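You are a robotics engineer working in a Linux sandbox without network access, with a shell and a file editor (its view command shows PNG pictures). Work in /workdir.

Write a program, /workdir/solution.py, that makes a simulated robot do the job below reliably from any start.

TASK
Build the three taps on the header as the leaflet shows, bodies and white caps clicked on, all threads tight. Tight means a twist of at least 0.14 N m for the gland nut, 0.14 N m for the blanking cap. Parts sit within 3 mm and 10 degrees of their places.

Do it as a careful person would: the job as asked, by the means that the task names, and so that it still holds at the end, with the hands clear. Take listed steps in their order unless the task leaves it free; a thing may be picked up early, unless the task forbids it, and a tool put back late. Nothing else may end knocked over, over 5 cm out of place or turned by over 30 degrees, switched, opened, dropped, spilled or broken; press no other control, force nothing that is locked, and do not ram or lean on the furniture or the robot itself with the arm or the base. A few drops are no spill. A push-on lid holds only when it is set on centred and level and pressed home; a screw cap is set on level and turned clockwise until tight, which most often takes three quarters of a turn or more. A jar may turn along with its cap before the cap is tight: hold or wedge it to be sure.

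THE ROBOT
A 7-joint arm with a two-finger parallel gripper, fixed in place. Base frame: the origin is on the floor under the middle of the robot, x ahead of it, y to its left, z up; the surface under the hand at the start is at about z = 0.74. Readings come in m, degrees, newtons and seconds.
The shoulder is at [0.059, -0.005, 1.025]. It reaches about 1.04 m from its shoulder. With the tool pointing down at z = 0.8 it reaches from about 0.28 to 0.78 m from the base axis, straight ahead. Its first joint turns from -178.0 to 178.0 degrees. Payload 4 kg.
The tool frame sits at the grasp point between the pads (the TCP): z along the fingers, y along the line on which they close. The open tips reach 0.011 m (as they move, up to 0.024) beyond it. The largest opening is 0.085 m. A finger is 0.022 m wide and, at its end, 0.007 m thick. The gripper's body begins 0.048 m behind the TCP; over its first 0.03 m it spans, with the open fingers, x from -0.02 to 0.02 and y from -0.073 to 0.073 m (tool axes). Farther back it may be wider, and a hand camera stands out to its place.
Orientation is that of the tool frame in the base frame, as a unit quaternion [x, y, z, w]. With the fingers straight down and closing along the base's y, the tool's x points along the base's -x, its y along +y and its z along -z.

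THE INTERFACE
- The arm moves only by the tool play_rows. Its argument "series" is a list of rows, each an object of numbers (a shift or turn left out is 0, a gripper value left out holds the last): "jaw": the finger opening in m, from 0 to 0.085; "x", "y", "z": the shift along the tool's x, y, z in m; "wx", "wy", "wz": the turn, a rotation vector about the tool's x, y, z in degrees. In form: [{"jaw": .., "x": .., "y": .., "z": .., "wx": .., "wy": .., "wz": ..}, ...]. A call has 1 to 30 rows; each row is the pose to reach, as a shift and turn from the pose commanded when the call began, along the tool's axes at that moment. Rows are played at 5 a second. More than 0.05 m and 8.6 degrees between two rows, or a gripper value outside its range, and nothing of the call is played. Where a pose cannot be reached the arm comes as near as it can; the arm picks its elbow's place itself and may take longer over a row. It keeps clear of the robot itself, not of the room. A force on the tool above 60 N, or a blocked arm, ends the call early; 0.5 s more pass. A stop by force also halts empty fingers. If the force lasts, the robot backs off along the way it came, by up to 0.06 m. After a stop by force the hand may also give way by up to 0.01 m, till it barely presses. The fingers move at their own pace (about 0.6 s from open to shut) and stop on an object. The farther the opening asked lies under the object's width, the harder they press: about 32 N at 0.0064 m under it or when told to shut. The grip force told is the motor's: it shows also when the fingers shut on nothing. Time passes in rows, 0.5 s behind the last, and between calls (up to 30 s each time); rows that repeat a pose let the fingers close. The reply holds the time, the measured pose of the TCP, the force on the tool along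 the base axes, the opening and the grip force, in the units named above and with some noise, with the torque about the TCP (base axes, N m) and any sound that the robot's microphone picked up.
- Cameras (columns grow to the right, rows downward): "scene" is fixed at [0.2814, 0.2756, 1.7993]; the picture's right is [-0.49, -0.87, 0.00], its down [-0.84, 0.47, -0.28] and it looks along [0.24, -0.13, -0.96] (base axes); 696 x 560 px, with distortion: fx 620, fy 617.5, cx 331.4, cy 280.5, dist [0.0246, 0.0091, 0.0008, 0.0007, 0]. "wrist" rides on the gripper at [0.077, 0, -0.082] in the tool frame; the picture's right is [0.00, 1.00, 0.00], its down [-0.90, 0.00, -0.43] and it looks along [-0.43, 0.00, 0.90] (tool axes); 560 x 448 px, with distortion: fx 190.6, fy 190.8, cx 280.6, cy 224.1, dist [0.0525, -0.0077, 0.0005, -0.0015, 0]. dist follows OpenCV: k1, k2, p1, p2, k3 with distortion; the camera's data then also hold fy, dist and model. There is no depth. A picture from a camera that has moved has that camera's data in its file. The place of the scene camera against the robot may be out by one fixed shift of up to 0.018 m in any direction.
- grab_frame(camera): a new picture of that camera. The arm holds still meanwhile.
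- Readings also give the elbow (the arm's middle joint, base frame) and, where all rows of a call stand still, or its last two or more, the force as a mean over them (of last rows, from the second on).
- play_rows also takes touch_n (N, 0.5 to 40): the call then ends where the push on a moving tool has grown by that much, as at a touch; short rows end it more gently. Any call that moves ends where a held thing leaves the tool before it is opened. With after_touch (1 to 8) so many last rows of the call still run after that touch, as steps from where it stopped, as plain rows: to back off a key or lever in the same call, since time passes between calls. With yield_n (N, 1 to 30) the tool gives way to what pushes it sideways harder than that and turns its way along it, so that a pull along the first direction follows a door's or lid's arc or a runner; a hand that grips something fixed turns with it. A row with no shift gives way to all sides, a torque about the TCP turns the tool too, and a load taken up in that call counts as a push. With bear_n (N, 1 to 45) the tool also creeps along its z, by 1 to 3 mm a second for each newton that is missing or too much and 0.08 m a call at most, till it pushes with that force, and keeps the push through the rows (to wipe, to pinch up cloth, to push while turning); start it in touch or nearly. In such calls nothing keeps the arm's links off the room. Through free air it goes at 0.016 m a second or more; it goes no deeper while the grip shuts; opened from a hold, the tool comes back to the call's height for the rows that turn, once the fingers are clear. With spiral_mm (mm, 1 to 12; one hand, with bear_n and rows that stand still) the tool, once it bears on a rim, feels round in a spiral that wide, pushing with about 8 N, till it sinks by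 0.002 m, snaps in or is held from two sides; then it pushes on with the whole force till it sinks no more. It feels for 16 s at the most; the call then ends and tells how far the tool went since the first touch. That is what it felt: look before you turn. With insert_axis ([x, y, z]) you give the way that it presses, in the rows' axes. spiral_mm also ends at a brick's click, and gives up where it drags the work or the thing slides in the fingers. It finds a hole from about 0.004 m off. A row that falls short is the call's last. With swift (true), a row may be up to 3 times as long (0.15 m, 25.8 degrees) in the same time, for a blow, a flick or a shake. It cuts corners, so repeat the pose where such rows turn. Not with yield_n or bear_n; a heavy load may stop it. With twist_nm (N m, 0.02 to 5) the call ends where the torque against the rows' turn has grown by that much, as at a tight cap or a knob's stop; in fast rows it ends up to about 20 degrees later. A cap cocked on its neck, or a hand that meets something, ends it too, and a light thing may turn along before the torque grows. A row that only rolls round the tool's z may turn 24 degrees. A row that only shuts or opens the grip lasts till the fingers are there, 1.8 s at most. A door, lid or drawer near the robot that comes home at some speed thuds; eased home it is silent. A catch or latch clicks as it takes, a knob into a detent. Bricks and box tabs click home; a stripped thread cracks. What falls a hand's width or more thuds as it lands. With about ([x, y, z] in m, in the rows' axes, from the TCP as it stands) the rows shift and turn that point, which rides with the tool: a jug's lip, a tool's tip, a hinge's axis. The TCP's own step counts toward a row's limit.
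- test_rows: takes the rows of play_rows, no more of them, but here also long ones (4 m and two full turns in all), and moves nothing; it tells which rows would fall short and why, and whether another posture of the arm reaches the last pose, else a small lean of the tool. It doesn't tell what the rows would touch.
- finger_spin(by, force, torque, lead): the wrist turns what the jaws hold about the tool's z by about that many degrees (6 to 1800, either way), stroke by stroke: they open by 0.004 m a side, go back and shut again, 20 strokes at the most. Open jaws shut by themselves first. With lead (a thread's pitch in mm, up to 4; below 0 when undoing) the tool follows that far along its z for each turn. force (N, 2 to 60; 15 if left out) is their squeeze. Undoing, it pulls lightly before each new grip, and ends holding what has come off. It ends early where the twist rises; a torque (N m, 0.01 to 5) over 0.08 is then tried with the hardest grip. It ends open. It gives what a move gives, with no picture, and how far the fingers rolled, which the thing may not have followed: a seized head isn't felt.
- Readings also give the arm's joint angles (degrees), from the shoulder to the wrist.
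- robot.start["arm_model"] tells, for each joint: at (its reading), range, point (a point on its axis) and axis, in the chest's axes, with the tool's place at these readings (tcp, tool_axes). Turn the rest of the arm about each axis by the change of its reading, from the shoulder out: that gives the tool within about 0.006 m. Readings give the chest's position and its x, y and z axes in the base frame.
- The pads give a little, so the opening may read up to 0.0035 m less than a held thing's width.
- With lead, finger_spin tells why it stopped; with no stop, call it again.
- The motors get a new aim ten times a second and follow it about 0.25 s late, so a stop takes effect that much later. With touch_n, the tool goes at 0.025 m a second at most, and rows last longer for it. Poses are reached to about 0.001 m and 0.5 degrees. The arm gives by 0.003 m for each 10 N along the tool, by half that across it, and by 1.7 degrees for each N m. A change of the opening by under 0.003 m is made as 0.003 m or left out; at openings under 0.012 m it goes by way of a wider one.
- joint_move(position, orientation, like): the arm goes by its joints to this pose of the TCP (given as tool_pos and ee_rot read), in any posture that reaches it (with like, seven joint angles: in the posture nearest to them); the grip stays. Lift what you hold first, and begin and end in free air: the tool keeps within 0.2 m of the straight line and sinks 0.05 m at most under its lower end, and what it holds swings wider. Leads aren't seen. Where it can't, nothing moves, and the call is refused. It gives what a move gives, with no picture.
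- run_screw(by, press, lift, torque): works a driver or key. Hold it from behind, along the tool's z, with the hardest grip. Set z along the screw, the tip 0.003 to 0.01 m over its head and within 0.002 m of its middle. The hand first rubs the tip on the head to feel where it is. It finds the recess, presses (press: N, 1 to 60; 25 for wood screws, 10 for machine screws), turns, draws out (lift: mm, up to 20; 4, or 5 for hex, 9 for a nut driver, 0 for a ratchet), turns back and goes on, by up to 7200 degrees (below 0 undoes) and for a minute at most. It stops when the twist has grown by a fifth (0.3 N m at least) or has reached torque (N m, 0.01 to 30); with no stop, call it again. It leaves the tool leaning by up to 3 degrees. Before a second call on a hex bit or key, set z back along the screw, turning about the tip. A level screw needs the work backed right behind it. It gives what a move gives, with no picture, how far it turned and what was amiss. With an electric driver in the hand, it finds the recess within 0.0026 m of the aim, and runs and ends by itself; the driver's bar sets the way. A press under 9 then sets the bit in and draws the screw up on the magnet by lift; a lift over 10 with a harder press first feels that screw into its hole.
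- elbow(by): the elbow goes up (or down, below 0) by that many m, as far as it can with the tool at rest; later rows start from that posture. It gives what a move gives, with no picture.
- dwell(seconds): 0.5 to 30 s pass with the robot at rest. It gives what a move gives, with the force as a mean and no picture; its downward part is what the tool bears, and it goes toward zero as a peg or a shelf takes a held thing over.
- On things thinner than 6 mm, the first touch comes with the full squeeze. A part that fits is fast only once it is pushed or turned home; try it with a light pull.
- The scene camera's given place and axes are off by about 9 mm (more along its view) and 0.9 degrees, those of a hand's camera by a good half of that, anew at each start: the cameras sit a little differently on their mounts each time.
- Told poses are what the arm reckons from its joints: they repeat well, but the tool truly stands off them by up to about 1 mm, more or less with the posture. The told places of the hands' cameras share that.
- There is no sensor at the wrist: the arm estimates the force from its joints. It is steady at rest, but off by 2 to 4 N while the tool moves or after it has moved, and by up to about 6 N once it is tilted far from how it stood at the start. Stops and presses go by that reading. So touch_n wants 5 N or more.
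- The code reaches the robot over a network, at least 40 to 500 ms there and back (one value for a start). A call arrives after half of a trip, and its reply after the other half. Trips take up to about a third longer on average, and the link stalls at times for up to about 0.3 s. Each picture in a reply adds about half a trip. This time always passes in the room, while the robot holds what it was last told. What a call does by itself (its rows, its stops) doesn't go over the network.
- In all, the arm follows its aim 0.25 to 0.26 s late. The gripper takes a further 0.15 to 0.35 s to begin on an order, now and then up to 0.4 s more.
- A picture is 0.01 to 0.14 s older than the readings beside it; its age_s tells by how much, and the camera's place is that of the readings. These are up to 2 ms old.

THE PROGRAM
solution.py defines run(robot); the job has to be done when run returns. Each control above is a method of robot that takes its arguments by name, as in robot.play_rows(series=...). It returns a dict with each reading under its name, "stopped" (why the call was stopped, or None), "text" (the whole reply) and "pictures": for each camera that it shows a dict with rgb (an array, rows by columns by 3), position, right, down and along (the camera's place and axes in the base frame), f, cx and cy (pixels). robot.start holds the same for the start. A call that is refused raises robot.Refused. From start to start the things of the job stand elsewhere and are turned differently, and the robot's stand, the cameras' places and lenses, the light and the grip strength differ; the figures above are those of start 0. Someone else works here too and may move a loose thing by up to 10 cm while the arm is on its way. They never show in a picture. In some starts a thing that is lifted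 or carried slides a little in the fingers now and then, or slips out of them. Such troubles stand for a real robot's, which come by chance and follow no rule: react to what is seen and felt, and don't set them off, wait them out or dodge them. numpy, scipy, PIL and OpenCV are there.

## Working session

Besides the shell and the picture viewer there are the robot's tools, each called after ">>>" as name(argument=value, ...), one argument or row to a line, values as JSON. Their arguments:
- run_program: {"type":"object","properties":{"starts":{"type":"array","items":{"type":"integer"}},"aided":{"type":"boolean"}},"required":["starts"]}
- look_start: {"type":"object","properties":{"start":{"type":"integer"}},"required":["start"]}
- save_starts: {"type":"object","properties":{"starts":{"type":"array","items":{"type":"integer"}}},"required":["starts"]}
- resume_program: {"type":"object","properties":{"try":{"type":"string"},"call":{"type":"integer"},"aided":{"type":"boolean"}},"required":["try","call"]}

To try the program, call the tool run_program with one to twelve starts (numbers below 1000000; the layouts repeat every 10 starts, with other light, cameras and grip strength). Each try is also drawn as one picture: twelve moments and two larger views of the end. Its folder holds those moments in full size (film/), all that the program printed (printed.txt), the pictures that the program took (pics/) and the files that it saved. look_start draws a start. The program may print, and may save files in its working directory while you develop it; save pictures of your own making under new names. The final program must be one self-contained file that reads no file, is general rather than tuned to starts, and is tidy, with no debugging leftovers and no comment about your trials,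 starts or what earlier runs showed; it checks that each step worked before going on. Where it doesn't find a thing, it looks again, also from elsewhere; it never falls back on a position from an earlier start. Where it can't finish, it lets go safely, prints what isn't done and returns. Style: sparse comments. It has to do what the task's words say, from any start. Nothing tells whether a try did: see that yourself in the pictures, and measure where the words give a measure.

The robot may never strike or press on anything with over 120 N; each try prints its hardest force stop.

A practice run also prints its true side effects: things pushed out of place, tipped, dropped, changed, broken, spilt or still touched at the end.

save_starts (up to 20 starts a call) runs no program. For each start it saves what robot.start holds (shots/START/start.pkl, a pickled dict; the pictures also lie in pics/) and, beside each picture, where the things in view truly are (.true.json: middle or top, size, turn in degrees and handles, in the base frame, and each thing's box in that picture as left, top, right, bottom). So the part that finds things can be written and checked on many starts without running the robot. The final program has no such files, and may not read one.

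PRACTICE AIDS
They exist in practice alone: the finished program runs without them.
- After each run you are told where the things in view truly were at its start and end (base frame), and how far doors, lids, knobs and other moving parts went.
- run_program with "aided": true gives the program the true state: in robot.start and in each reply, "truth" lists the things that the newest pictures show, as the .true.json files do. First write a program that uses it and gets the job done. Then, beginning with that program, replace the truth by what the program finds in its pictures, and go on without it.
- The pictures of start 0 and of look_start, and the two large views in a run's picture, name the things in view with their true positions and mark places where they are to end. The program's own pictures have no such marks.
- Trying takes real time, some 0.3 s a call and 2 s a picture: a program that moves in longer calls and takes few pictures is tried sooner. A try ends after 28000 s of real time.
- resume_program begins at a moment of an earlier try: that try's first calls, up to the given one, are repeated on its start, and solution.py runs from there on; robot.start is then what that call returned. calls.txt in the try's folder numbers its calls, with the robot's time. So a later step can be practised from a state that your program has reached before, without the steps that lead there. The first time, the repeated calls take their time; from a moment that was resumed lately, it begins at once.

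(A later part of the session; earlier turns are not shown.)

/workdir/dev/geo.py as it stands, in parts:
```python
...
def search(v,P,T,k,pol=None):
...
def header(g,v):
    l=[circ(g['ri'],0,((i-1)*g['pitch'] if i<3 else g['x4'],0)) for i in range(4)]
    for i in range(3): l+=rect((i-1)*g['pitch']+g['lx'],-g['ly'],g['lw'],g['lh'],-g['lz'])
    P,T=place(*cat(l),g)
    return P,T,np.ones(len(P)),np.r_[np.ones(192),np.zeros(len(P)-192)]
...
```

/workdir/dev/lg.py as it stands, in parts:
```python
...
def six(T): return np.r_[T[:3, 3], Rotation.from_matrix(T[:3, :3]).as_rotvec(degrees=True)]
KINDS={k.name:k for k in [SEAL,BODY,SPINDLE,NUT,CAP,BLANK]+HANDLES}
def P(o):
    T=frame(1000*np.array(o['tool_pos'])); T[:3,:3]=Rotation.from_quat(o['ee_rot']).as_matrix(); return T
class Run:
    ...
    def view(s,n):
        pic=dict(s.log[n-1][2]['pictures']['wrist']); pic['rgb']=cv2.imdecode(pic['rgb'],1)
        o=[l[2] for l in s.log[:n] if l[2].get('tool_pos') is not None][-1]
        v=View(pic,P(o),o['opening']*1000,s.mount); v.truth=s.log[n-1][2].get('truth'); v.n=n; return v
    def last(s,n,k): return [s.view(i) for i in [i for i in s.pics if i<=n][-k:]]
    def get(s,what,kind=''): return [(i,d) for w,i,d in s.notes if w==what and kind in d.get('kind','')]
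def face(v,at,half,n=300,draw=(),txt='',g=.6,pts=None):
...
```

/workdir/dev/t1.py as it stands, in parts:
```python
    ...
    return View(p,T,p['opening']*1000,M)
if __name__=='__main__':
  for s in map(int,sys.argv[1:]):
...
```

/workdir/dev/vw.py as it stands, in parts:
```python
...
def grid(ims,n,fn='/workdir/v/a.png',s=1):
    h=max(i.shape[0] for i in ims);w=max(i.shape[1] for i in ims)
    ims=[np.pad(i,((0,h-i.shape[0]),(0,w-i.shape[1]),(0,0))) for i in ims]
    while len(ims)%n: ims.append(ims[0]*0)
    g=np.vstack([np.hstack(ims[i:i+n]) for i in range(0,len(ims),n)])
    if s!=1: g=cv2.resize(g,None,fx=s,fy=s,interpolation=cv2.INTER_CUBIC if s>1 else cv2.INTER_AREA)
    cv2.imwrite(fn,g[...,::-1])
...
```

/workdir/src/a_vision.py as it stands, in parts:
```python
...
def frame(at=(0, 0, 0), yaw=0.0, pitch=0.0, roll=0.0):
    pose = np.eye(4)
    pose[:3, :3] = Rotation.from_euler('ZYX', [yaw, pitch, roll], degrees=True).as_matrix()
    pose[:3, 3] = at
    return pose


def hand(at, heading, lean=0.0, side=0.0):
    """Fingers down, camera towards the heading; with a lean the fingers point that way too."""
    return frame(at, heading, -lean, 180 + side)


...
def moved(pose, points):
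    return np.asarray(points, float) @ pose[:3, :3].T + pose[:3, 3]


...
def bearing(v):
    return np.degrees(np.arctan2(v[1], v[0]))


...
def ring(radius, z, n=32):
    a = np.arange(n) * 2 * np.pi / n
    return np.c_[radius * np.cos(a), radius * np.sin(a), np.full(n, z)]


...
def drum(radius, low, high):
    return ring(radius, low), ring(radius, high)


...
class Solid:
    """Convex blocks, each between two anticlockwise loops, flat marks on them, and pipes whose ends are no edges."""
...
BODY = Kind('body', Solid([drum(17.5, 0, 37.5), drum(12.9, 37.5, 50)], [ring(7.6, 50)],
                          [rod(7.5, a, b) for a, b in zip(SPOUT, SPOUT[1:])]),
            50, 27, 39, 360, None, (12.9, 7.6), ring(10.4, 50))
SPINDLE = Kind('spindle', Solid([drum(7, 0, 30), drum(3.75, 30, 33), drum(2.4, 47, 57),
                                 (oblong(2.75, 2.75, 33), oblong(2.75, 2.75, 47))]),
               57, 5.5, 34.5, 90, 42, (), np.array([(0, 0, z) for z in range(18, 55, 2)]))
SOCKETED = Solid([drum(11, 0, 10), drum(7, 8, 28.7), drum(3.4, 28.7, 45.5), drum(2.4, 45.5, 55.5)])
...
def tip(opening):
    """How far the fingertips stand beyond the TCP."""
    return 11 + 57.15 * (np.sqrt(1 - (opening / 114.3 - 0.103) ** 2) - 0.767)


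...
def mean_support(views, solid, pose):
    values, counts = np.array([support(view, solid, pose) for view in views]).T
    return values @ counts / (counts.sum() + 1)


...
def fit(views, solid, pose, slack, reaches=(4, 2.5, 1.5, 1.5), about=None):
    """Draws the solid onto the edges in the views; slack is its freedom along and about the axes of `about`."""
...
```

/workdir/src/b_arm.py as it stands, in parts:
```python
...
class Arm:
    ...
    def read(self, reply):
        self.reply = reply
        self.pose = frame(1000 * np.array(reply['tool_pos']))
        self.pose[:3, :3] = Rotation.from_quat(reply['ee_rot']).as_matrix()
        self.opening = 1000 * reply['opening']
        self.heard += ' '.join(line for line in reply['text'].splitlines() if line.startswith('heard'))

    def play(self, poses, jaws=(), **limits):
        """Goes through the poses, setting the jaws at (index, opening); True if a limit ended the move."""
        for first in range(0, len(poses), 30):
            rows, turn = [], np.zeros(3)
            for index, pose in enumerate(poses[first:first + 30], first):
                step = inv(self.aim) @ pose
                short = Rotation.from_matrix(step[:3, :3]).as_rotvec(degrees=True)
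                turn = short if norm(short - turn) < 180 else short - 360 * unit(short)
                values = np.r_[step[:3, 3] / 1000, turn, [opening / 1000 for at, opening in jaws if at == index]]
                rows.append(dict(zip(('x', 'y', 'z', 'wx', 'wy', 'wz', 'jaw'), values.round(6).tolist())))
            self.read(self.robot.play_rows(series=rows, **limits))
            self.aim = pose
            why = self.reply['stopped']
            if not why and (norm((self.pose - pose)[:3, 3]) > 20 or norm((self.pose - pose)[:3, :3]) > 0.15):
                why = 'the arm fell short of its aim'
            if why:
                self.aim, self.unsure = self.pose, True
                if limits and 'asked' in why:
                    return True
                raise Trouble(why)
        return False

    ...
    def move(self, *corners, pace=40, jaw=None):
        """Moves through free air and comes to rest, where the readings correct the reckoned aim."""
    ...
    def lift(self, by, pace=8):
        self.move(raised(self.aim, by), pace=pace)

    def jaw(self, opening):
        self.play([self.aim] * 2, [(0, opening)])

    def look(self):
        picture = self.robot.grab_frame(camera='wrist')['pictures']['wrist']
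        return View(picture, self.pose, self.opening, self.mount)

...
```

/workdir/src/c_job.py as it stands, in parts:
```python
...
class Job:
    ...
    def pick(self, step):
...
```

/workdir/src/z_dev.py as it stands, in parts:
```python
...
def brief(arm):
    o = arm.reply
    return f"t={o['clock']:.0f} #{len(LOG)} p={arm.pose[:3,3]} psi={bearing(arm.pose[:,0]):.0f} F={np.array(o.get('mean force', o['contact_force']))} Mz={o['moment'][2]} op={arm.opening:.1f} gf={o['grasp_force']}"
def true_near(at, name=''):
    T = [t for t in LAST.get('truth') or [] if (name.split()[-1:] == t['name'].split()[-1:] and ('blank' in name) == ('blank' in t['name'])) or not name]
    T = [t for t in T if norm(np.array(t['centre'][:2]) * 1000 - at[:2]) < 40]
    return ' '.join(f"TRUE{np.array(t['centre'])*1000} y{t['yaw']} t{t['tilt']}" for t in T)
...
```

View /workdir/v/a.png

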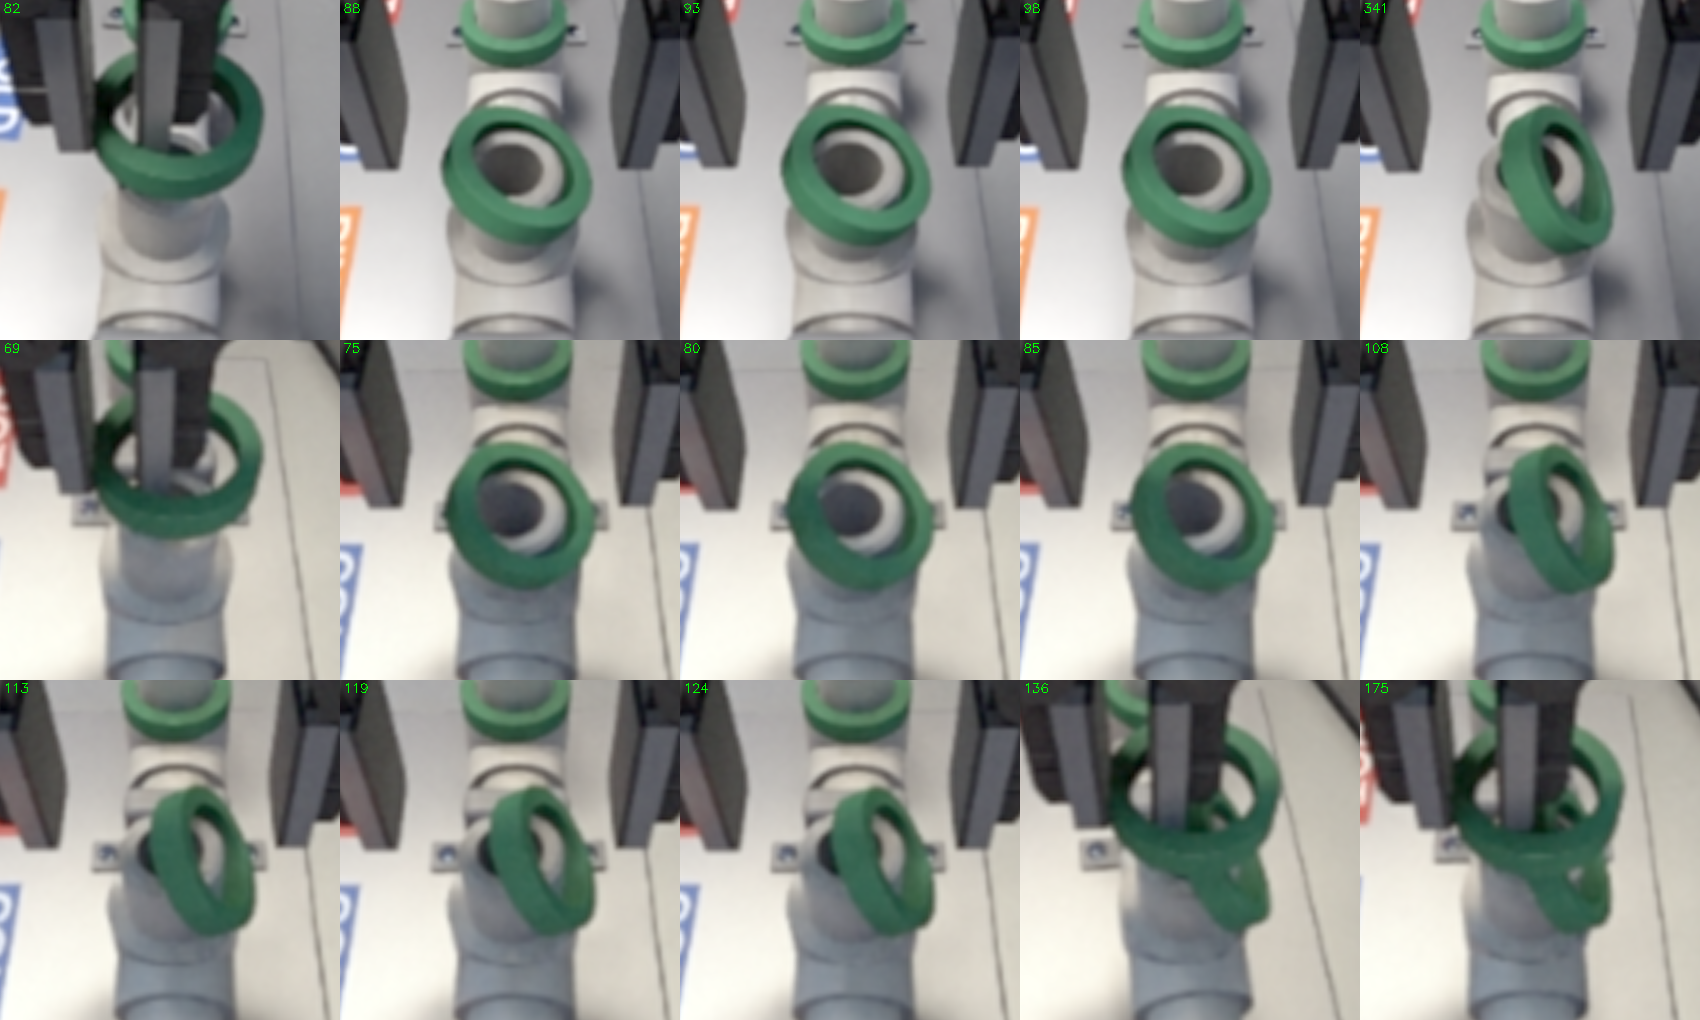

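```bash
cd /workdir && cat > dev/x1.py <<'E'

def _run(robot):
    arm = Arm(robot)
    arm.move(hand((525, 372.3, 800), -70), jaw=46)
    arm.move(hand((525, 372.3, 744 + 1 + tip(35)), -70), pace=5)
    arm.look()
    for w in (35, 34, 33, 32, 30, 26, 15):
        arm.jaw(w); arm.jaw(w)
        print(w, brief(arm))
        arm.lift(10); arm.look(); print(true_near(np.array([525, 372]), 'seal')); arm.lift(-10)
        arm.jaw(46)
E
src/build ../dev/x1.py
```

```text
(no output)
```

>>> resume_program(
  try="015_start31",
  call=75,
  aided=true,
)

```text
start 31: the program ran to its end; ended at 183 s after 46 calls; force stops 0; side effects: none; picture: runs/016_start31/film.png
truly, at the start (base frame, m): tap header middle [0.575, 0.17, 0.775], turned -90.0 degrees; outlet seal middle [0.525, 0.532, 0.748], turned -90.0 degrees; tap spindle middle [0.52, -0.03, 0.772], turned -90.0 degrees; red wing handle middle [0.701, 0.056, 0.747], turned 64.0 degrees; outlet seal middle [0.525, 0.452, 0.748], turned -90.0 degrees; tap spindle middle [0.52, -0.11, 0.772], turned -90.0 degrees; blue wing handle middle [0.757, -0.122, 0.751], turned 173.0 degrees; outlet seal middle [0.525, 0.372, 0.748], turned -90.0 degrees; tap spindle middle [0.52, -0.19, 0.772], turned -90.0 degrees; orange wing handle middle [0.639, -0.106, 0.751], turned 142.0 degrees; tap body middle [0.557, 0.603, 0.769], turned -129.0 degrees; gland nut middle [0.617, -0.2, 0.752], turned 177.0 degrees; handle cap middle [0.769, 0.015, 0.747], turned 23.0 degrees; tap body middle [0.722, 0.564, 0.769], turned -7.0 degrees; gland nut middle [0.694, -0.181, 0.752], turned -142.0 degrees; handle cap middle [0.77, -0.074, 0.751], turned 62.0 degrees
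truly, at the end (base frame, m): tap header middle [0.575, 0.17, 0.775], turned -90.0 degrees; outlet seal middle [0.59, 0.278, 0.79], turned -140.0 degrees; tap spindle middle [0.52, -0.03, 0.772], turned -90.0 degrees; red wing handle middle [0.701, 0.056, 0.747], turned 64.0 degrees; outlet seal middle [0.59, 0.202, 0.79], turned -151.0 degrees; tap spindle middle [0.52, -0.11, 0.772], turned -90.0 degrees; blue wing handle middle [0.757, -0.122, 0.751], turned 173.0 degrees; outlet seal middle [0.524, 0.427, 0.748], turned -90.0 degrees; tap spindle middle [0.52, -0.19, 0.772], turned -90.0 degrees; orange wing handle middle [0.639, -0.106, 0.751], turned 142.0 degrees; tap body middle [0.557, 0.603, 0.769], turned -129.0 degrees; gland nut middle [0.617, -0.2, 0.752], turned 177.0 degrees; handle cap middle [0.769, 0.015, 0.747], turned 23.0 degrees; tap body middle [0.722, 0.564, 0.769], turned -7.0 degrees; gland nut middle [0.694, -0.181, 0.752], turned -142.0 degrees; handle cap middle [0.77, -0.074, 0.751], turned 62.0 degrees
```

```bash
cd /workdir && grep -v '^$' runs/016_start31/printed.txt | cut -c1-160; sed -i 's/525, 372.3/524, 427/g; s/\[525, 372\]/[524, 427]/' dev/x1.py; python - <<'E'
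s=open('/workdir/dev/x1.py').read()
s=s.replace("    arm.move(hand((524, 427, 800)","    arm.move(hand((525, 372.3, 800), -70), jaw=46)\n    arm.move(hand((525, 372.3, 744 + 1 + tip(35)), -70), pace=5)\n    arm.lift(40); arm.look()\n    c = min([1000*np.array(t['centre'][:2]) for t in LAST['truth'] if 'seal' in t['name']], key=lambda c: norm(c-(525,372)))\n    arm.move(hand((524, 427, 800)",1).replace('524, 427','*c')
open('/workdir/dev/x1.py','w').write(s)
E
src/build ../dev/x1.py
```

```text
35 t=139 #6 p=[525.  372.2 768.7] psi=-70 F=[-0.5 -0.9 -1.9] Mz=0.18 op=35.5 gf=0.0
34 t=146 #12 p=[525.  372.5 768.2] psi=-70 F=[-1.  -0.9  0. ] Mz=0.17 op=34.6 gf=0.0
33 t=152 #18 p=[525.3 372.6 768. ] psi=-70 F=[-0.4  0.7 -0.2] Mz=0.14 op=33.6 gf=0.2
32 t=159 #24 p=[525.  372.5 768.1] psi=-70 F=[0.7 1.9 0.3] Mz=-0.02 op=32.3 gf=0.1
30 t=165 #30 p=[525.1 372.2 768.1] psi=-70 F=[-1.2  0.5 -0.6] Mz=0.07 op=30.4 gf=0.0
26 t=172 #36 p=[525.1 372.3 768.4] psi=-70 F=[-0.2  0.7  0.1] Mz=0.05 op=26.2 gf=0.0
15 t=179 #42 p=[525.5 372.5 768.5] psi=-70 F=[-0.6  2.7 -0.4] Mz=0.11 op=14.4 gf=0.0
```

>>> resume_program(
  try="015_start31",
  call=75,
  aided=true,
)

```text
start 31: the program ran to its end; ended at 170 s after 33 calls; force stops 0; side effects: header seal2 is still touched; picture: runs/017_start31/film.png
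truly, at the start (base frame, m): tap header middle [0.575, 0.17, 0.775], turned -90.0 degrees; outlet seal middle [0.525, 0.532, 0.748], turned -90.0 degrees; tap spindle middle [0.52, -0.03, 0.772], turned -90.0 degrees; red wing handle middle [0.701, 0.056, 0.747], turned 64.0 degrees; outlet seal middle [0.525, 0.452, 0.748], turned -90.0 degrees; tap spindle middle [0.52, -0.11, 0.772], turned -90.0 degrees; blue wing handle middle [0.757, -0.122, 0.751], turned 173.0 degrees; outlet seal middle [0.525, 0.372, 0.748], turned -90.0 degrees; tap spindle middle [0.52, -0.19, 0.772], turned -90.0 degrees; orange wing handle middle [0.639, -0.106, 0.751], turned 142.0 degrees; tap body middle [0.557, 0.603, 0.769], turned -129.0 degrees; gland nut middle [0.617, -0.2, 0.752], turned 177.0 degrees; handle cap middle [0.769, 0.015, 0.747], turned 23.0 degrees; tap body middle [0.722, 0.564, 0.769], turned -7.0 degrees; gland nut middle [0.694, -0.181, 0.752], turned -142.0 degrees; handle cap middle [0.77, -0.074, 0.751], turned 62.0 degrees
truly, at the end (base frame, m): tap header middle [0.575, 0.17, 0.775], turned -90.0 degrees; outlet seal middle [0.59, 0.278, 0.79], turned -140.0 degrees; tap spindle middle [0.52, -0.03, 0.772], turned -90.0 degrees; red wing handle middle [0.701, 0.056, 0.747], turned 64.0 degrees; outlet seal middle [0.59, 0.202, 0.79], turned -151.0 degrees; tap spindle middle [0.52, -0.11, 0.772], turned -90.0 degrees; blue wing handle middle [0.757, -0.122, 0.751], turned 173.0 degrees; outlet seal middle [0.524, 0.427, 0.748], turned -88.0 degrees; tap spindle middle [0.52, -0.19, 0.772], turned -90.0 degrees; orange wing handle middle [0.639, -0.106, 0.751], turned 142.0 degrees; tap body middle [0.557, 0.604, 0.769], turned -129.0 degrees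; gland nut middle [0.617, -0.2, 0.752], turned 177.0 degrees; handle cap middle [0.769, 0.015, 0.747], turned 23.0 degrees; tap body middle [0.722, 0.565, 0.769], turned -7.0 degrees; gland nut middle [0.694, -0.181, 0.752], turned -142.0 degrees; handle cap middle [0.77, -0.074, 0.751], turned 62.0 degrees
```

```bash
cd /workdir && grep -v '^$' runs/017_start31/printed.txt | cut -c1-160; cd dev; cat > a.py <<'E'
from lg import *
r=Run(17); r.mount=Run(15,31).mount
grid([face(v,moved(v.tool,(0,0,20)),40,340) for v in map(r.view,r.pics)],5)
E
python a.py
```

```text
35 t=145 #10 p=[524.1 427.5 768. ] psi=-70 F=[-1.5  1.5  0.2] Mz=0.08 op=35.5 gf=0.0
TRUE[524. 427. 748.] y-88.0 t0
34 t=151 #16 p=[524.1 427.1 768.3] psi=-70 F=[ 1.6 -0.7  0.1] Mz=0.11 op=34.6 gf=0.0
TRUE[524. 427. 748.] y-88.0 t0
33 t=158 #22 p=[524.3 427.3 768.4] psi=-70 F=[-0.7 -1.6 -0.5] Mz=0.11 op=33.9 gf=1.3
TRUE[524. 427. 754.] y-88.0 t0
32 t=164 #28 p=[524.3 427.7 768.3] psi=-70 F=[-0.8 -0.8  1.6] Mz=0.12 op=32.3 gf=1.3
TRUE[524. 427. 748.] y-88.0 t0
Traceback (most recent call last):
  File "solution.py", line 1235, in run
    try: _run(Proxy(robot))
         ~~~~^^^^^^^^^^^^^^
  File "solution.py", line 1252, in _run
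    arm.lift(10); arm.look(); print(true_near(np.array([*c]), 'seal')); arm.lift(-10)
                                                                        ~~~~~~~~^^^^^
  File "solution.py", line 612, in lift
    self.move(raised(self.aim, by), pace=pace)
    ~~~~~~~~~^^^^^^^^^^^^^^^^^^^^^^^^^^^^^^^^^
  File "solution.py", line 605, in move
    raise Trouble('the arm fell short of its aim')
<run_path>.Trouble: the arm fell short of its aim
```

View /workdir/v/a.png

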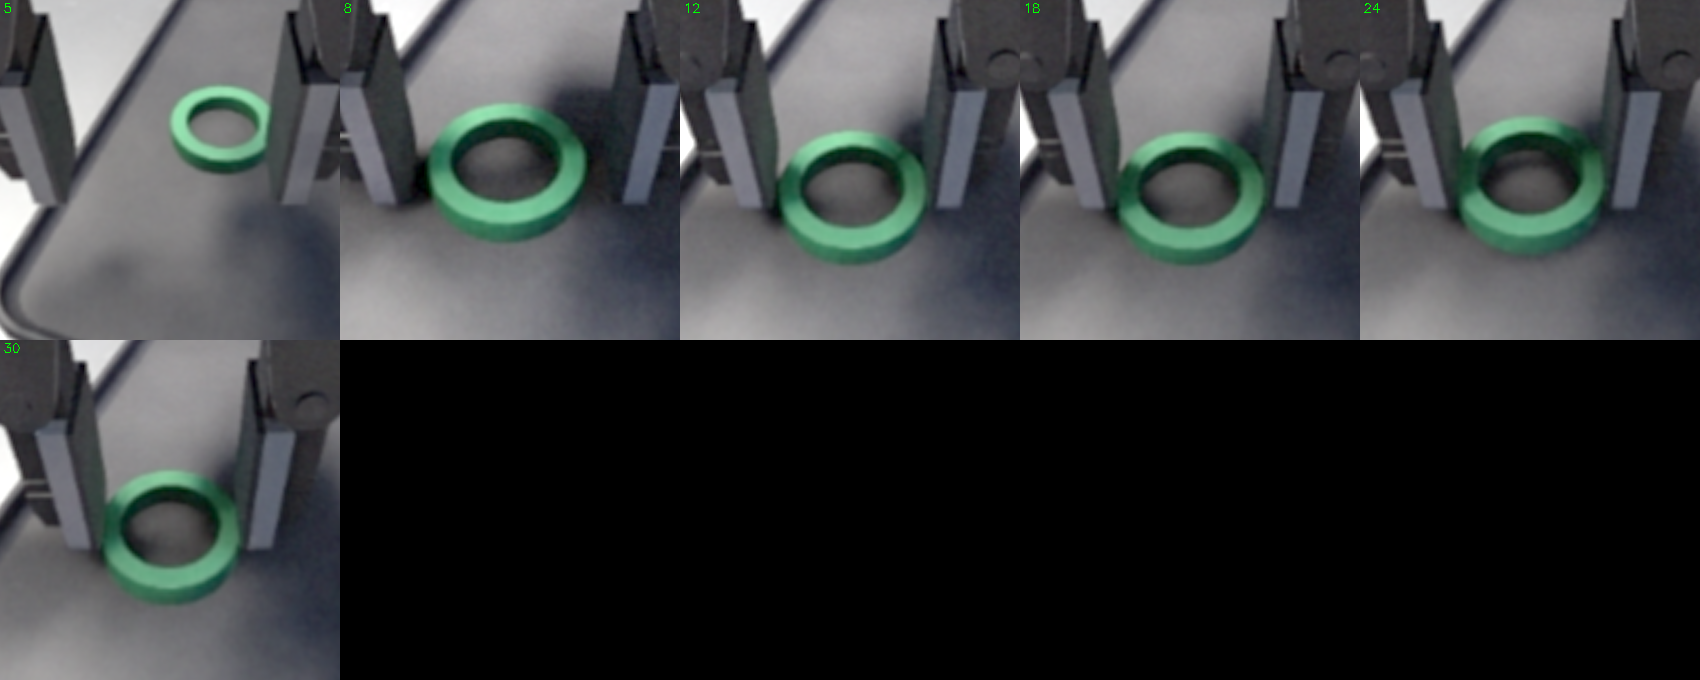

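```bash
cd /workdir/dev && cat > touch.py <<'E'
import re,glob,sys,collections
D=collections.defaultdict(list)
for f in sorted(glob.glob(f'/workdir/runs/{sys.argv[1]}_*/printed.txt')):
    s=f.split('start')[1].split('/')[0]; T=[]
    for l in open(f):
        if l.startswith('  step'): kind=l.split('= ')[1].split(' on ')[0].split()[-1 if 'cap' not in l else 0]; T=[]
        if l.startswith('  hover'): T=[]
        if l.startswith('  touch'): T.append(float(re.search(r'short=(\S+)',l)[1]))
        if l.startswith('  inspect') and T:
            D[kind].append(f"{s}:"+','.join(f'{t:.1f}' for t in T)+'>'+l.split()[4]+'('+l.split()[2][1:]+')'); T=[]
for k,v in D.items(): print(k,' '.join(v),'\n')
E
python touch.py 015
```

```text
seal 30:1.9>15.0(.39) 30:0.3>1.2(.37) 30:0.2>0.3(.43) 31:0.3>0.3(.48) 31:1.4>0.0(.45) 31:1.9>14.4(.31) 32:0.0>-0.4(.47) 32:-0.0>-0.8(.41) 32:0.2>0.0(.49) 33:2.0>18.3(.51) 33:1.9>19.4(.31) 34:0.5>-0.3(.50) 34:1.7>0.2(.47) 34:0.5>-0.6(.50) 35:-0.1>-0.5(.34) 35:-0.2>-0.6(.45) 35:1.1>-0.3(.46) 36:0.8>14.9(.63) 36:0.0>-1.1(.27) 36:1.1>0.0(.34) 37:1.7>19.0(.46) 37:0.6>1.1(.34) 37:0.3>0.6(.39) 38:0.1>-1.0(.49) 38:1.9>0.1(.46) 38:0.1>-1.6(.48) 39:0.3>0.3(.50) 39:0.2>1.2(.46) 39:0.3>-1.0(.50) 

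body 30:-0.1>1.2(.53) 30:0.4>1.0(.54) 30:-0.1>1.5(.60) 32:-0.7>0.8(.63) 32:0.2>1.6(.59) 32:-0.0>0.9(.55) 34:-0.1>1.8(.63) 34:-0.1>1.3(.59) 34:-0.5>1.5(.59) 35:0.1>2.0(.61) 35:-0.3>1.7(.57) 35:-0.2>1.4(.60) 36:-0.0>0.6(.52) 36:0.5>0.6(.50) 36:-0.1>0.8(.59) 37:0.3>1.0(.51) 37:0.2>1.2(.56) 37:-0.2>2.1(.58) 38:0.5>2.1(.61) 38:-0.5>1.1(.56) 38:0.3>1.0(.55) 39:0.1>1.3(.58) 39:-0.4>1.3(.60) 39:-0.2>0.9(.57) 

spindle 30:1.9>1.4(.38) 30:27.8,28.4,0.1>-2.2(.35) 30:0.5>-0.4(.39) 32:0.0>-1.0(.22) 32:-1.8>-1.0(.23) 32:-1.4>-1.2(.26) 34:-0.3>-2.3(.16) 34:0.1>-2.0(.24) 34:-0.0>0.3(.25) 35:-0.8>-1.2(.24) 35:26.8,27.7,-1.0>0.8(.25) 35:1.9>0.6(.25) 36:-0.1>-0.2(.38) 36:0.5>-0.7(.38) 36:-0.7>-1.1(.35) 37:1.9>1.1(.34) 37:2.4>-0.5(.30) 37:-0.0>-1.7(.28) 38:-0.2>-2.4(.23) 38:-0.0>0.1(.28) 38:28.0,-0.2>0.2(.31) 39:0.2>-2.8(.22) 39:0.2>-1.7(.27) 39:-0.1>-0.1(.25) 

nut 30:-0.0>6.3(.57) 30:0.5>5.9(.53) 30:0.4>6.3(.62) 32:1.1>6.9(.57) 32:0.2>6.4(.59) 32:0.2>6.3(.56) 34:0.5>6.0(.65) 34:0.2>6.7(.58) 34:0.1>6.0(.60) 35:-0.1>6.3(.62) 35:-0.1>6.3(.56) 35:0.1>5.9(.61) 36:0.6>6.3(.65) 36:0.3>6.1(.61) 36:-0.6>5.8(.50) 37:0.0>6.1(.53) 37:-0.1>6.6(.56) 37:-0.1>6.1(.51) 38:0.2>6.3(.60) 38:0.1>6.0(.58) 38:0.3>6.2(.60) 39:-0.1>6.3(.65) 39:0.2>6.2(.57) 39:0.2>6.1(.59) 

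handle 30:20.2,0.5>0.5(.46) 30:-0.2>-0.6(.53) 30:0.6>0.8(.58) 32:0.4>-0.1(.59) 32:0.9>0.1(.57) 32:0.1>0.8(.63) 34:0.1>-0.5(.59) 34:-0.1>0.1(.53) 34:-0.1>-0.4(.58) 35:0.4>-0.1(.62) 35:0.4>0.6(.58) 35:0.3>0.6(.62) 36:0.4>0.2(.53) 36:20.3,20.6,-0.0>0.8(.52) 36:0.5>0.4(.55) 37:-0.6>0.1(.54) 37:-1.1>0.1(.53) 37:0.5>0.1(.59) 38:-0.5>-0.9(.59) 38:0.4>0.5(.54) 38:-0.0>-0.3(.59) 39:-0.5>-0.3(.63) 39:0.1>-0.4(.60) 39:0.7>0.8(.59) 

white 30:-0.9>2.1(.55) 30:-0.6>1.8(.57) 30:-0.6>2.6(.54) 32:0.2>1.7(.73) 32:-0.1>1.5(.60) 34:-0.9>1.9(.48) 34:-0.3>2.2(.46) 34:-0.4>2.1(.50) 35:-1.0>1.1(.65) 35:-0.4>1.3(.57) 36:-0.5>1.9(.57) 36:-1.0>2.9(.55) 38:-0.6>2.2(.37) 

blanking 30:-2.3>6.6(.58) 34:-2.4>5.8(.67) 
```

```bash
cd /workdir/dev && cat > hv.py <<'E'
from lg import *
import collections
def hovers(runs):
    out=[]
    for n,s in runs:
        r=Run(n,s); pick=None
        for w,i,d in r.notes:
            if w=='pick': pick=(i,d)
            if w=='hover':
                k=KINDS[d['kind']]
                j=[j for j in range(pick[0],i) if r.log[j][0]=='play_rows' and 'jaw' in r.log[j][1]['series'][0]][-1]
                v=r.view(i); g=inv(P(r.log[j][2]))@pick[1]['pose']; nom=inv(v.tool)@d['before']
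                m=nom.copy(); at=(0,0,k.tips+5); m[[0,2],3]+=(moved(g,at)-moved(nom,at))[[0,2]]
                T=[t for t in v.truth or [] if t['name'].split()[-1]==k.name.split()[-1] and norm(np.array(t['centre'])*1000-moved(d['before'],(21*(k is BODY),0,k.height/2)))<14]
                out.append(dict(s=s,i=i,kind=k,v=v,nom=nom,meas=m,T=T[0] if T else None,header=d['header'],done=d['done'],pick=(r.last(pick[0],pick[1]['n']),pick[1]['pose'])))
    return out
if __name__=='__main__':
    H=hovers([(15,s) for s in range(30,40)])
    D=collections.defaultdict(list)
    for h in H:
        v,k=h['v'],h['kind']; e=v.tool@h['meas']; about=frame(moved(v.tool,(0,0,17)),bearing(v.tool[:,0])); A=frame(e[:3,3],bearing(v.tool[:,0]))
        p=fit([v],k.solid,e,(1,1,.01,.01,.01,2 if k.period>90 else .01),(2,1.5,1.5),about=about)
        t=(inv(A)[:3,:3]@(np.array(h['T']['centre'])*1000-moved(e,(21*(k is BODY),0,k.height/2))-(0,0,810-h['header'][2,3]))) if h['T'] else np.full(3,np.nan)
        D[k.name.replace('red ','').replace('blue ','').replace('orange ','')].append(np.r_[(h['meas']-h['nom'])[[0,2],3],six(inv(A)@p@inv(e)@A)[:2],mean_support([v],k.solid,p),t,h['T']['tilt'] if h['T'] else np.nan])
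    np.set_printoptions(precision=2)
    for k,d in D.items(): print(k,len(d),'\n  mean',np.nanmean(d,0),'\n  std ',np.nanstd(d,0),'\n  min ',np.nanmin(d,0),'\n  max ',np.nanmax(d,0))
E
python hv.py
```

```text
seal 35 
  mean [-0.01 -0.1  -0.4   0.23  0.55 -0.16  0.27  0.45 16.66] 
  std  [ 0.36  0.39  0.56  0.13  0.04  0.53  0.57  0.56 49.82] 
  min  [-0.79 -0.79 -1.72 -0.02  0.43 -1.51 -0.99 -0.36  0.  ] 
  max  [  0.89   0.81   0.58   0.5    0.63   0.77   1.45   1.89 180.  ]
body 24 
  mean [-0.02 -0.18  0.12 -0.08  0.53 -0.18 -0.11 -0.19  0.44] 
  std  [0.27 0.48 0.36 0.23 0.05 0.68 0.34 0.43 0.5 ] 
  min  [-0.42 -1.32 -0.64 -0.59  0.44 -1.54 -0.81 -0.76  0.  ] 
  max  [0.4  0.91 0.77 0.41 0.66 1.09 0.66 1.01 1.  ]
spindle 24 
  mean [ 0.14 -0.28  0.3   0.01  0.36  0.09 -0.17 -0.5   0.04] 
  std  [0.39 0.77 0.4  0.2  0.08 0.66 0.4  1.26 0.2 ] 
  min  [-0.94 -1.34 -0.64 -0.28  0.1  -1.71 -0.82 -2.61  0.  ] 
  max  [0.94 1.32 0.8  0.81 0.48 1.22 0.76 2.6  1.  ]
gland nut 24 
  mean [ 0.05 -0.13 -0.2  -0.01  0.48 -0.14 -0.12  0.08  0.24] 
  std  [0.31 0.48 0.36 0.14 0.08 0.47 0.41 0.49 0.42] 
  min  [-0.49 -0.9  -0.79 -0.24  0.32 -1.01 -0.77 -0.93  0.  ] 
  max  [0.77 1.25 0.94 0.38 0.6  1.11 0.7  1.   1.  ]
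handle 24 
  mean [ 0.1  -0.48 -0.08 -0.06  0.52 -0.22 -0.21 -0.22  0.17] 
  std  [0.26 0.47 0.37 0.14 0.08 0.8  0.34 0.82 0.37] 
  min  [-0.58 -1.17 -0.88 -0.32  0.37 -1.63 -0.77 -1.49  0.  ] 
  max  [0.58 0.7  0.45 0.24 0.66 1.87 0.69 1.63 1.  ]
white cap 16 
  mean [ 0.09 -0.31 -0.23 -0.05  0.38 -0.12 -0.24  0.16  0.  ] 
  std  [0.25 0.48 0.27 0.12 0.16 0.55 0.47 0.73 0.  ] 
  min  [-0.48 -1.18 -0.73 -0.21  0.01 -0.96 -1.12 -1.14  0.  ] 
  max  [0.6  0.51 0.47 0.21 0.61 0.72 0.48 1.64 0.  ]
blanking cap 2 
  mean [ 0.13 -0.64 -0.23 -0.05  0.63   nan   nan   nan   nan] 
  std  [0.09 0.14 0.33 0.03 0.05  nan  nan  nan  nan] 
  min  [ 0.04 -0.78 -0.56 -0.08  0.58   nan   nan   nan   nan] 
  max  [ 0.22 -0.5   0.1  -0.02  0.68   nan   nan   nan   nan]/workdir/dev/hv.py:26: RuntimeWarning: Mean of empty slice
  for k,d in D.items(): print(k,len(d),'\n  mean',np.nanmean(d,0),'\n  std ',np.nanstd(d,0),'\n  min ',np.nanmin(d,0),'\n  max ',np.nanmax(d,0))
numpy/lib/_nanfunctions_impl.py:2015: RuntimeWarning: Degrees of freedom <= 0 for slice.
  var = nanvar(a, axis=axis, dtype=dtype, out=out, ddof=ddof,
/workdir/dev/hv.py:26: RuntimeWarning: All-NaN axis encountered
  for k,d in D.items(): print(k,len(d),'\n  mean',np.nanmean(d,0),'\n  std ',np.nanstd(d,0),'\n  min ',np.nanmin(d,0),'\n  max ',np.nanmax(d,0))
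```

```bash
cd /workdir; dev/st 015 35 'spindle on the HOT' 14 150; dev/st 015 35 'spindle on the RINSE' 8 150;  dev/st 015 38 'spindle on the COLD' 8 150; dev/st 015 39 'spindle on the RINSE' 32 150 | grep -E 'pick|gripped'; cd dev; cat > a.py <<'E'
from lg import *
ims=[]
for s in (30,32,35,38,39):
    r=Run(15,s)
    i,d=r.get('pick','spindle')[0]
    for v in r.last(i,d['n'])[::d['n']-1]: ims.append(face(v,moved(d['pose'],(0,0,30)),30,280,[(SOCKETED,d['pose'])]))
    ims.append(face(v,moved(d['pose'],(0,0,30)),30,280))
    i,d=r.get('hover','spindle')[0]; v=r.view(i)
    ims.append(face(v,moved(d['pose'],(0,0,30)),30,280,[(SPINDLE.solid,d['pose'])]));ims.append(face(v,moved(d['pose'],(0,0,30)),30,280))
    i,d=r.get('inspect','spindle')[0]; v=r.view(i)
    ims.append(face(v,moved(d['pose'],(0,0,40)),30,280))
grid(ims,6)
E
python a.py
```

```text
  step =========== spindle on the HOT outlet t=303 #165
  sight #167 0.04[ 519.6 -330.6  746. ] 0.11[ 523.3 -330.4  740.9]
  plan cost 0.0 psi -90 lean -0 w 5.5 crowd 0.0
  pick #171 0.04 [ 523.3 -330.3  740.8    0.     0.    -0. ] TRUE[ 520. -330.  772.] y-90.0 t0
spindle on the HOT outlet: the spindle is no longer there
  trouble t=312 #171 p=[ 523.2 -330.2  829.6] psi=-90 F=[ 0.4  0.8 -1.2] Mz=0.12 op=15.6 gf=0.1 heard: snap
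  sight #175 0.26[ 523.6 -330.2  740. ] 0.26[ 523.6 -330.2  740.9]
  plan cost 0.0 psi -90 lean 0 w 5.5 crowd 0.0
  pick #179 0.00 [ 523.4 -329.9  740.4    0.     0.     0. ] TRUE[ 520. -330.  772.] y-90.0 t0
spindle on the HOT outlet: the spindle is no longer there
  trouble t=323 #179 p=[ 523.6 -329.8  829. ] psi=-90 F=[-0.6 -1.1  0.7] Mz=0.16 op=15.6 gf=0.0 heard: snap
  sight #183 0.24[ 523.6 -329.6  740.2] 0.24[ 523.6 -329.6  741.6]
  plan cost 0.0 psi -90 lean 0 w 5.5 crowd 0.0
  pick #187 0.04 [ 523.1 -329.3  739.9   -0.     0.    -0. ] TRUE[ 520. -330.  772.] y-90.0 t0
  step =========== spindle on the RINSE outlet t=477 #279
  sight #281 0.00[ 519.8 -490.5  734.8] 0.11[ 522.5 -491.3  742.7]
  plan cost 0.1 psi -90 lean 0 w 5.5 crowd 0.0
  pick #285 0.20 [ 520.6 -490.5  741.5    0.    -0.    -0. ] TRUE[ 520. -490.  772.] y-90.0 t0
  gripped t=497 #291 p=[ 520.4 -490.6  798.5] psi=-50 F=[ 0.6  0.3 -0.8] Mz=0.12 op=8.0 gf=30.6 
spindle on the RINSE outlet: the fingers missed the spindle
  trouble t=497 #291 p=[ 520.4 -490.6  798.5] psi=-50 F=[ 0.6  0.3 -0.8] Mz=0.12 op=8.0 gf=30.6 
  sight #295 0.33[ 520.2 -491.1  740.5] 0.34[ 520.5 -490.5  743. ]
  step =========== spindle on the COLD outlet t=304 #186
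  sight #188 0.26[ 519.2 -159.5  739. ] 0.09[ 524.  -159.9  741.2]
  plan cost 0.1 psi -90 lean 0 w 5.5 crowd 0.0
  pick #192 0.23 [ 519.6 -159.3  736.3   -0.    -0.     0. ] TRUE[ 520. -160.  772.] y-90.0 t0
  gripped t=317 #195 p=[ 520.1 -159.7  795.5] psi=-90 F=[-0.9  1.8  0.8] Mz=-0.26 op=14.1 gf=43.4 
spindle on the COLD outlet: the fingers missed the spindle
  trouble t=317 #195 p=[ 520.1 -159.7  795.5] psi=-90 F=[-0.9  1.8  0.8] Mz=-0.26 op=14.1 gf=43.4 
  sight #199 0.38[ 518.3 -158.9  736. ] 0.39[ 518.9 -159.2  742.9]
  pick #209 0.25 [ 520.4 -391.1  739.4    0.     0.    -0. ] TRUE[ 520. -390.  772.] y-90.0 t0
  gripped t=407 #215 p=[ 520.8 -391.5  799.1] psi=-50 F=[0.8 0.7 0.8] Mz=-0.11 op=8.1 gf=29.9 
  pick #223 0.30 [ 519.  -390.4  737.2   -0.    -0.    -0. ] TRUE[ 520. -390.  772.] y-89.0 t0
  gripped t=424 #226 p=[ 519.2 -390.7  796. ] psi=0 F=[-1.2 -0.7  1.2] Mz=-0.04 op=14.0 gf=29.4 
  pick #234 0.21 [ 519.3 -389.2  734.4   -0.    -0.     0. ] TRUE[ 520. -390.  772.] y-89.0 t0
  gripped t=442 #237 p=[ 519.  -389.3  793.9] psi=-90 F=[ 0.  -0.2 -0.2] Mz=-0.03 op=14.0 gf=30.0 
  pick #245 0.32 [ 519.2 -390.4  738.3   -0.    -0.     0. ] TRUE[ 520. -390.  772.] y-89.0 t0
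  gripped t=466 #251 p=[ 520.1 -390.6  798.5] psi=-40 F=[0.2 0.2 3.8] Mz=-0.11 op=8.1 gf=30.1 
  pick #259 0.42 [ 520.  -390.6  745.1    0.    -0.     0. ] TRUE[ 520. -390.  772.] y-99.0 t0
  gripped t=483 #262 p=[ 520.1 -390.5  802.7] psi=-0 F=[0.5 1.5 1.8] Mz=-0.06 op=5.6 gf=28.0 
```

View /workdir/v/a.png

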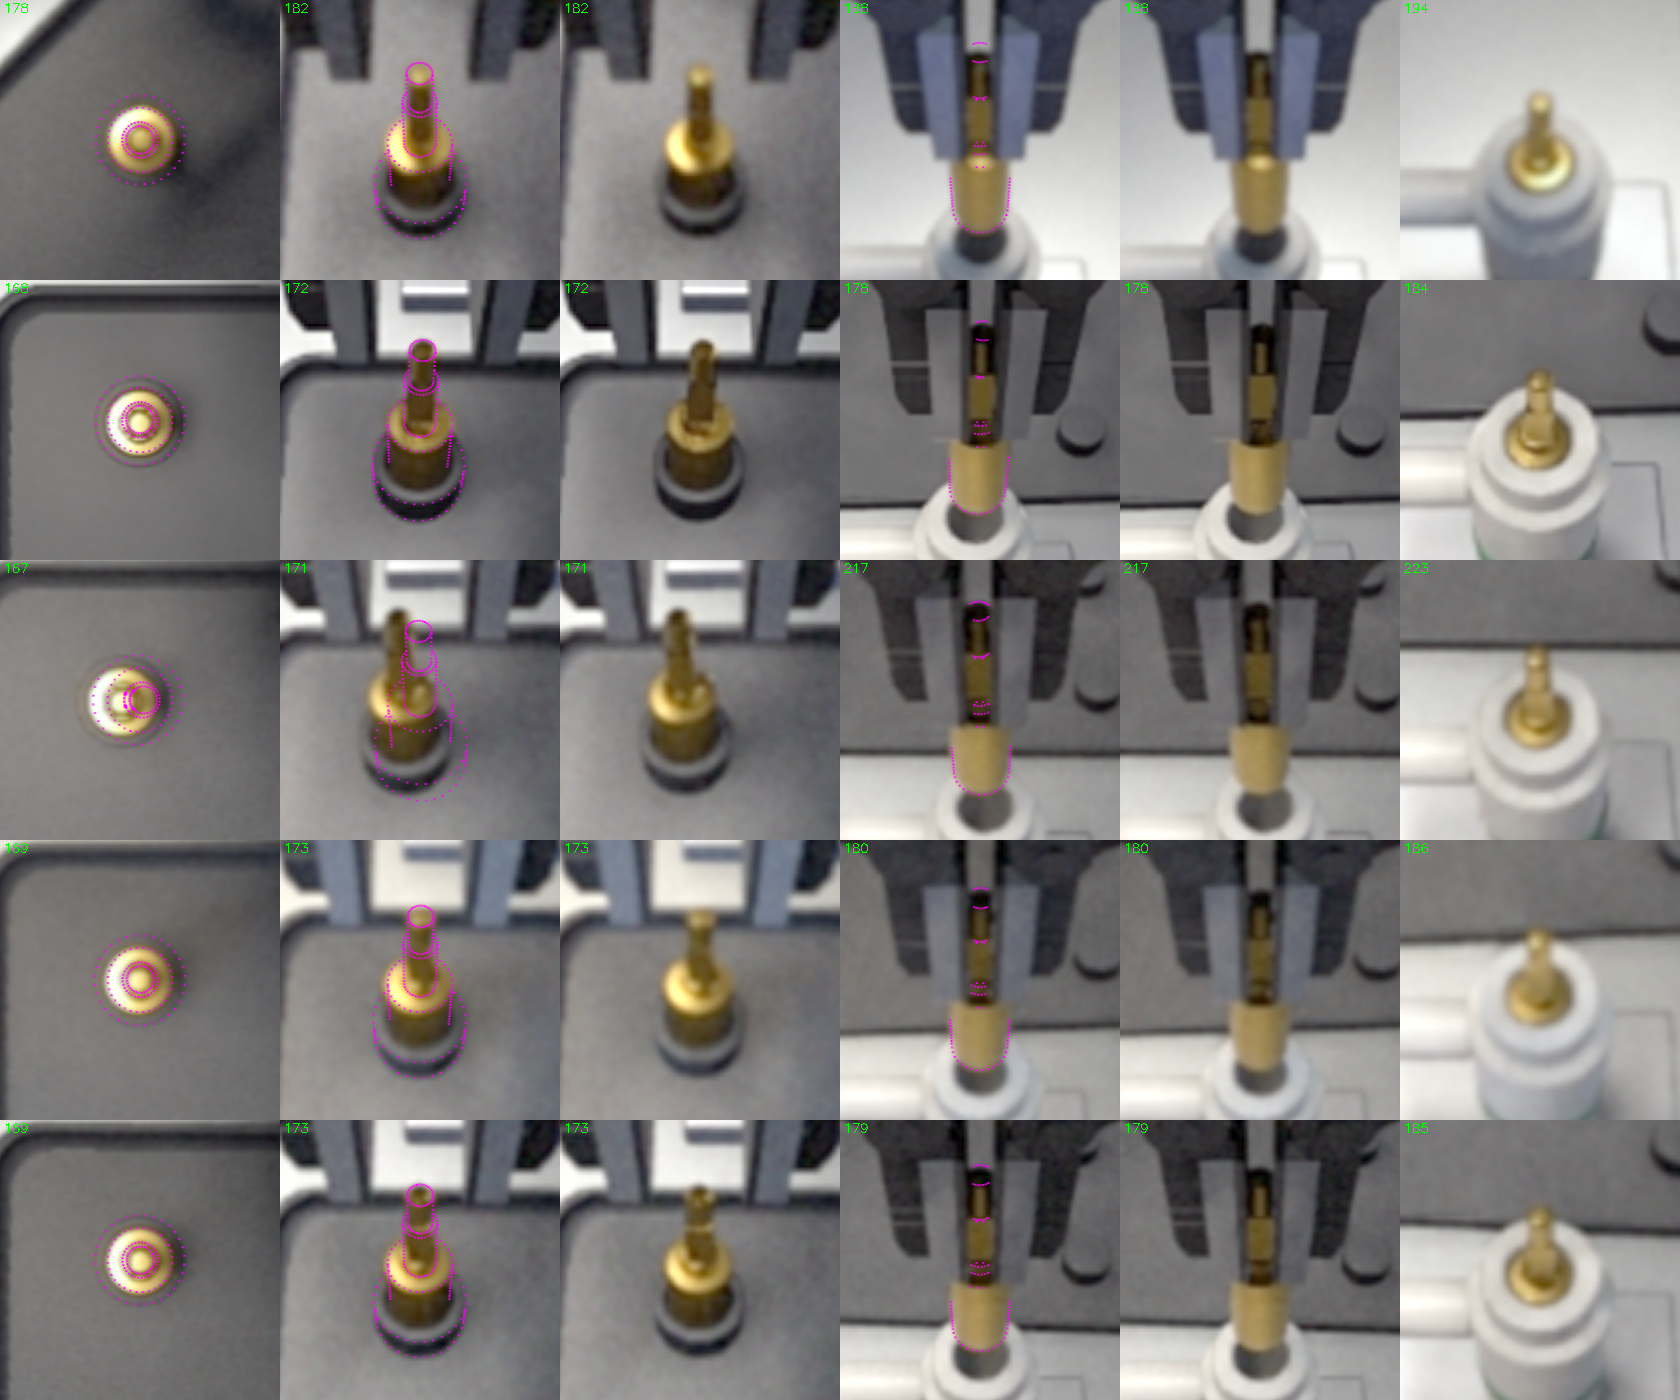

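```bash
cd /workdir/dev && cat > pk.py <<'E'
from lg import *
def picks(runs,kind):
    out=[]
    for n,s in runs:
        r=Run(n,s); table=r.header[2,3]-70
        for i,d in r.get('pick',kind):
            V=r.last(i,d['n']); k=KINDS[d['kind']]
            T=[t for v in V[::-1] for t in v.truth or [] if t['name'].split()[-1]==k.name.split()[-1] and norm(np.array(t['centre'])*1000-moved(d['pose'],(21*(k is BODY),0,k.height/2)))<14]
            out.append(dict(s=s,i=i,V=V,kind=k,pose=d['pose'],table=table,T=T[0] if T else None))
    return out
RUNS=[(15,s) for s in range(30,40)]
E
cat > a.py <<'E'
from pk import *
def tune(kind,model,p,steps,h,free=True,n=24):
    D=[d for d in picks(RUNS,kind) if d['T']]; seen=set(); data=[]
    for d in D:
        c=np.array(d['T']['centre'])*1000; key=(d['s'],*c[:2])
        if key in seen: continue
        seen.add(key); data.append((d['V'],frame((*c[:2],d['table']+4*(c[2]-h/2>742)),d['T']['yaw'])))
    data=data[:n]
    p=np.array(p,float)
    def total(p):
        so=model(p); return np.mean([mean_support(v,so,po) for v,po in data])
    for it in range(4):
        so=model(p); data=[(v,fit(v,so,po,(1,1,.01,.01,.01,3 if 'handle' in kind else .01),(2,1.5))) for v,po in data]
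        if it==0: print(kind,len(data),total(p))
        for k,st in enumerate(steps):
            ds=np.array([0,-2,-1,1,2])*st*(2 if it==0 else 1)
            sc=[total(p+np.eye(len(p))[k]*d) for d in ds]; p[k]+=ds[np.argmax(sc)]
    print(p.round(2).tolist(),max(sc))
    return model(p),data
so,data=tune('spindle',lambda p:Solid([drum(p[0],0,p[1]),drum(p[2],5,p[3])],[],[drum(p[4],29,47),drum(p[5],47,57)]),[10.5,10,7,30,3,2.4],[.15,.5,.1,.3,.1,.1],57)
ims=[face(v[k],moved(po,(0,0,30)),30,240,[(so,po)]) for v,po in data[::6] for k in (0,-1)]
so,data=tune('white',lambda p:Solid([drum(p[0],0,p[1]),(ring(p[0],p[1]),ring(p[2],14))]),[8.6,12,6.5],[.1,.3,.3],14)
ims+=[face(v[k],moved(po,(0,0,7)),20,240,[(so,po)]) for v,po in data[::3][:4] for k in (0,-1)]
so,data=tune('seal',lambda p:Solid([drum(p[0],p[1],p[2])],[ring(p[3],p[4])]),[18,0,7.5,12.9,8],[.1,.3,.3,.1,.3],8)
ims+=[face(v[k],moved(po,(0,0,4)),25,240,[(so,po)]) for v,po in data[::6] for k in (0,-1)]
so,data=tune('nut',lambda p:Solid([drum(p[0],p[1],p[2])],[ring(p[3],p[2])]),[18.2,0,16,4.27],[.1,.3,.2,.1],16)
ims+=[face(v[k],moved(po,(0,0,8)),25,240,[(so,po)]) for v,po in data[::3][:4] for k in (0,-1)]
grid(ims,8)
E
time python a.py
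```

```text
spindle 24 0.4558194543403018
[11.25, 12.5, 6.9, 29.7, 3.1, 2.5] 0.5367423251149418
white 13 0.6733256894223162
[8.5, 12.3, 6.5] 0.6764872993172624
seal 24 0.7417438425267818
[18.0, 0.0, 7.8, 13.0, 8.0] 0.7441875437485704
nut 17 0.6884564550650252
[18.2, 0.3, 16.0, 4.47] 0.6956383860882499
real	0m23.732s
user	0m23.389s
sys	0m0.487s
```

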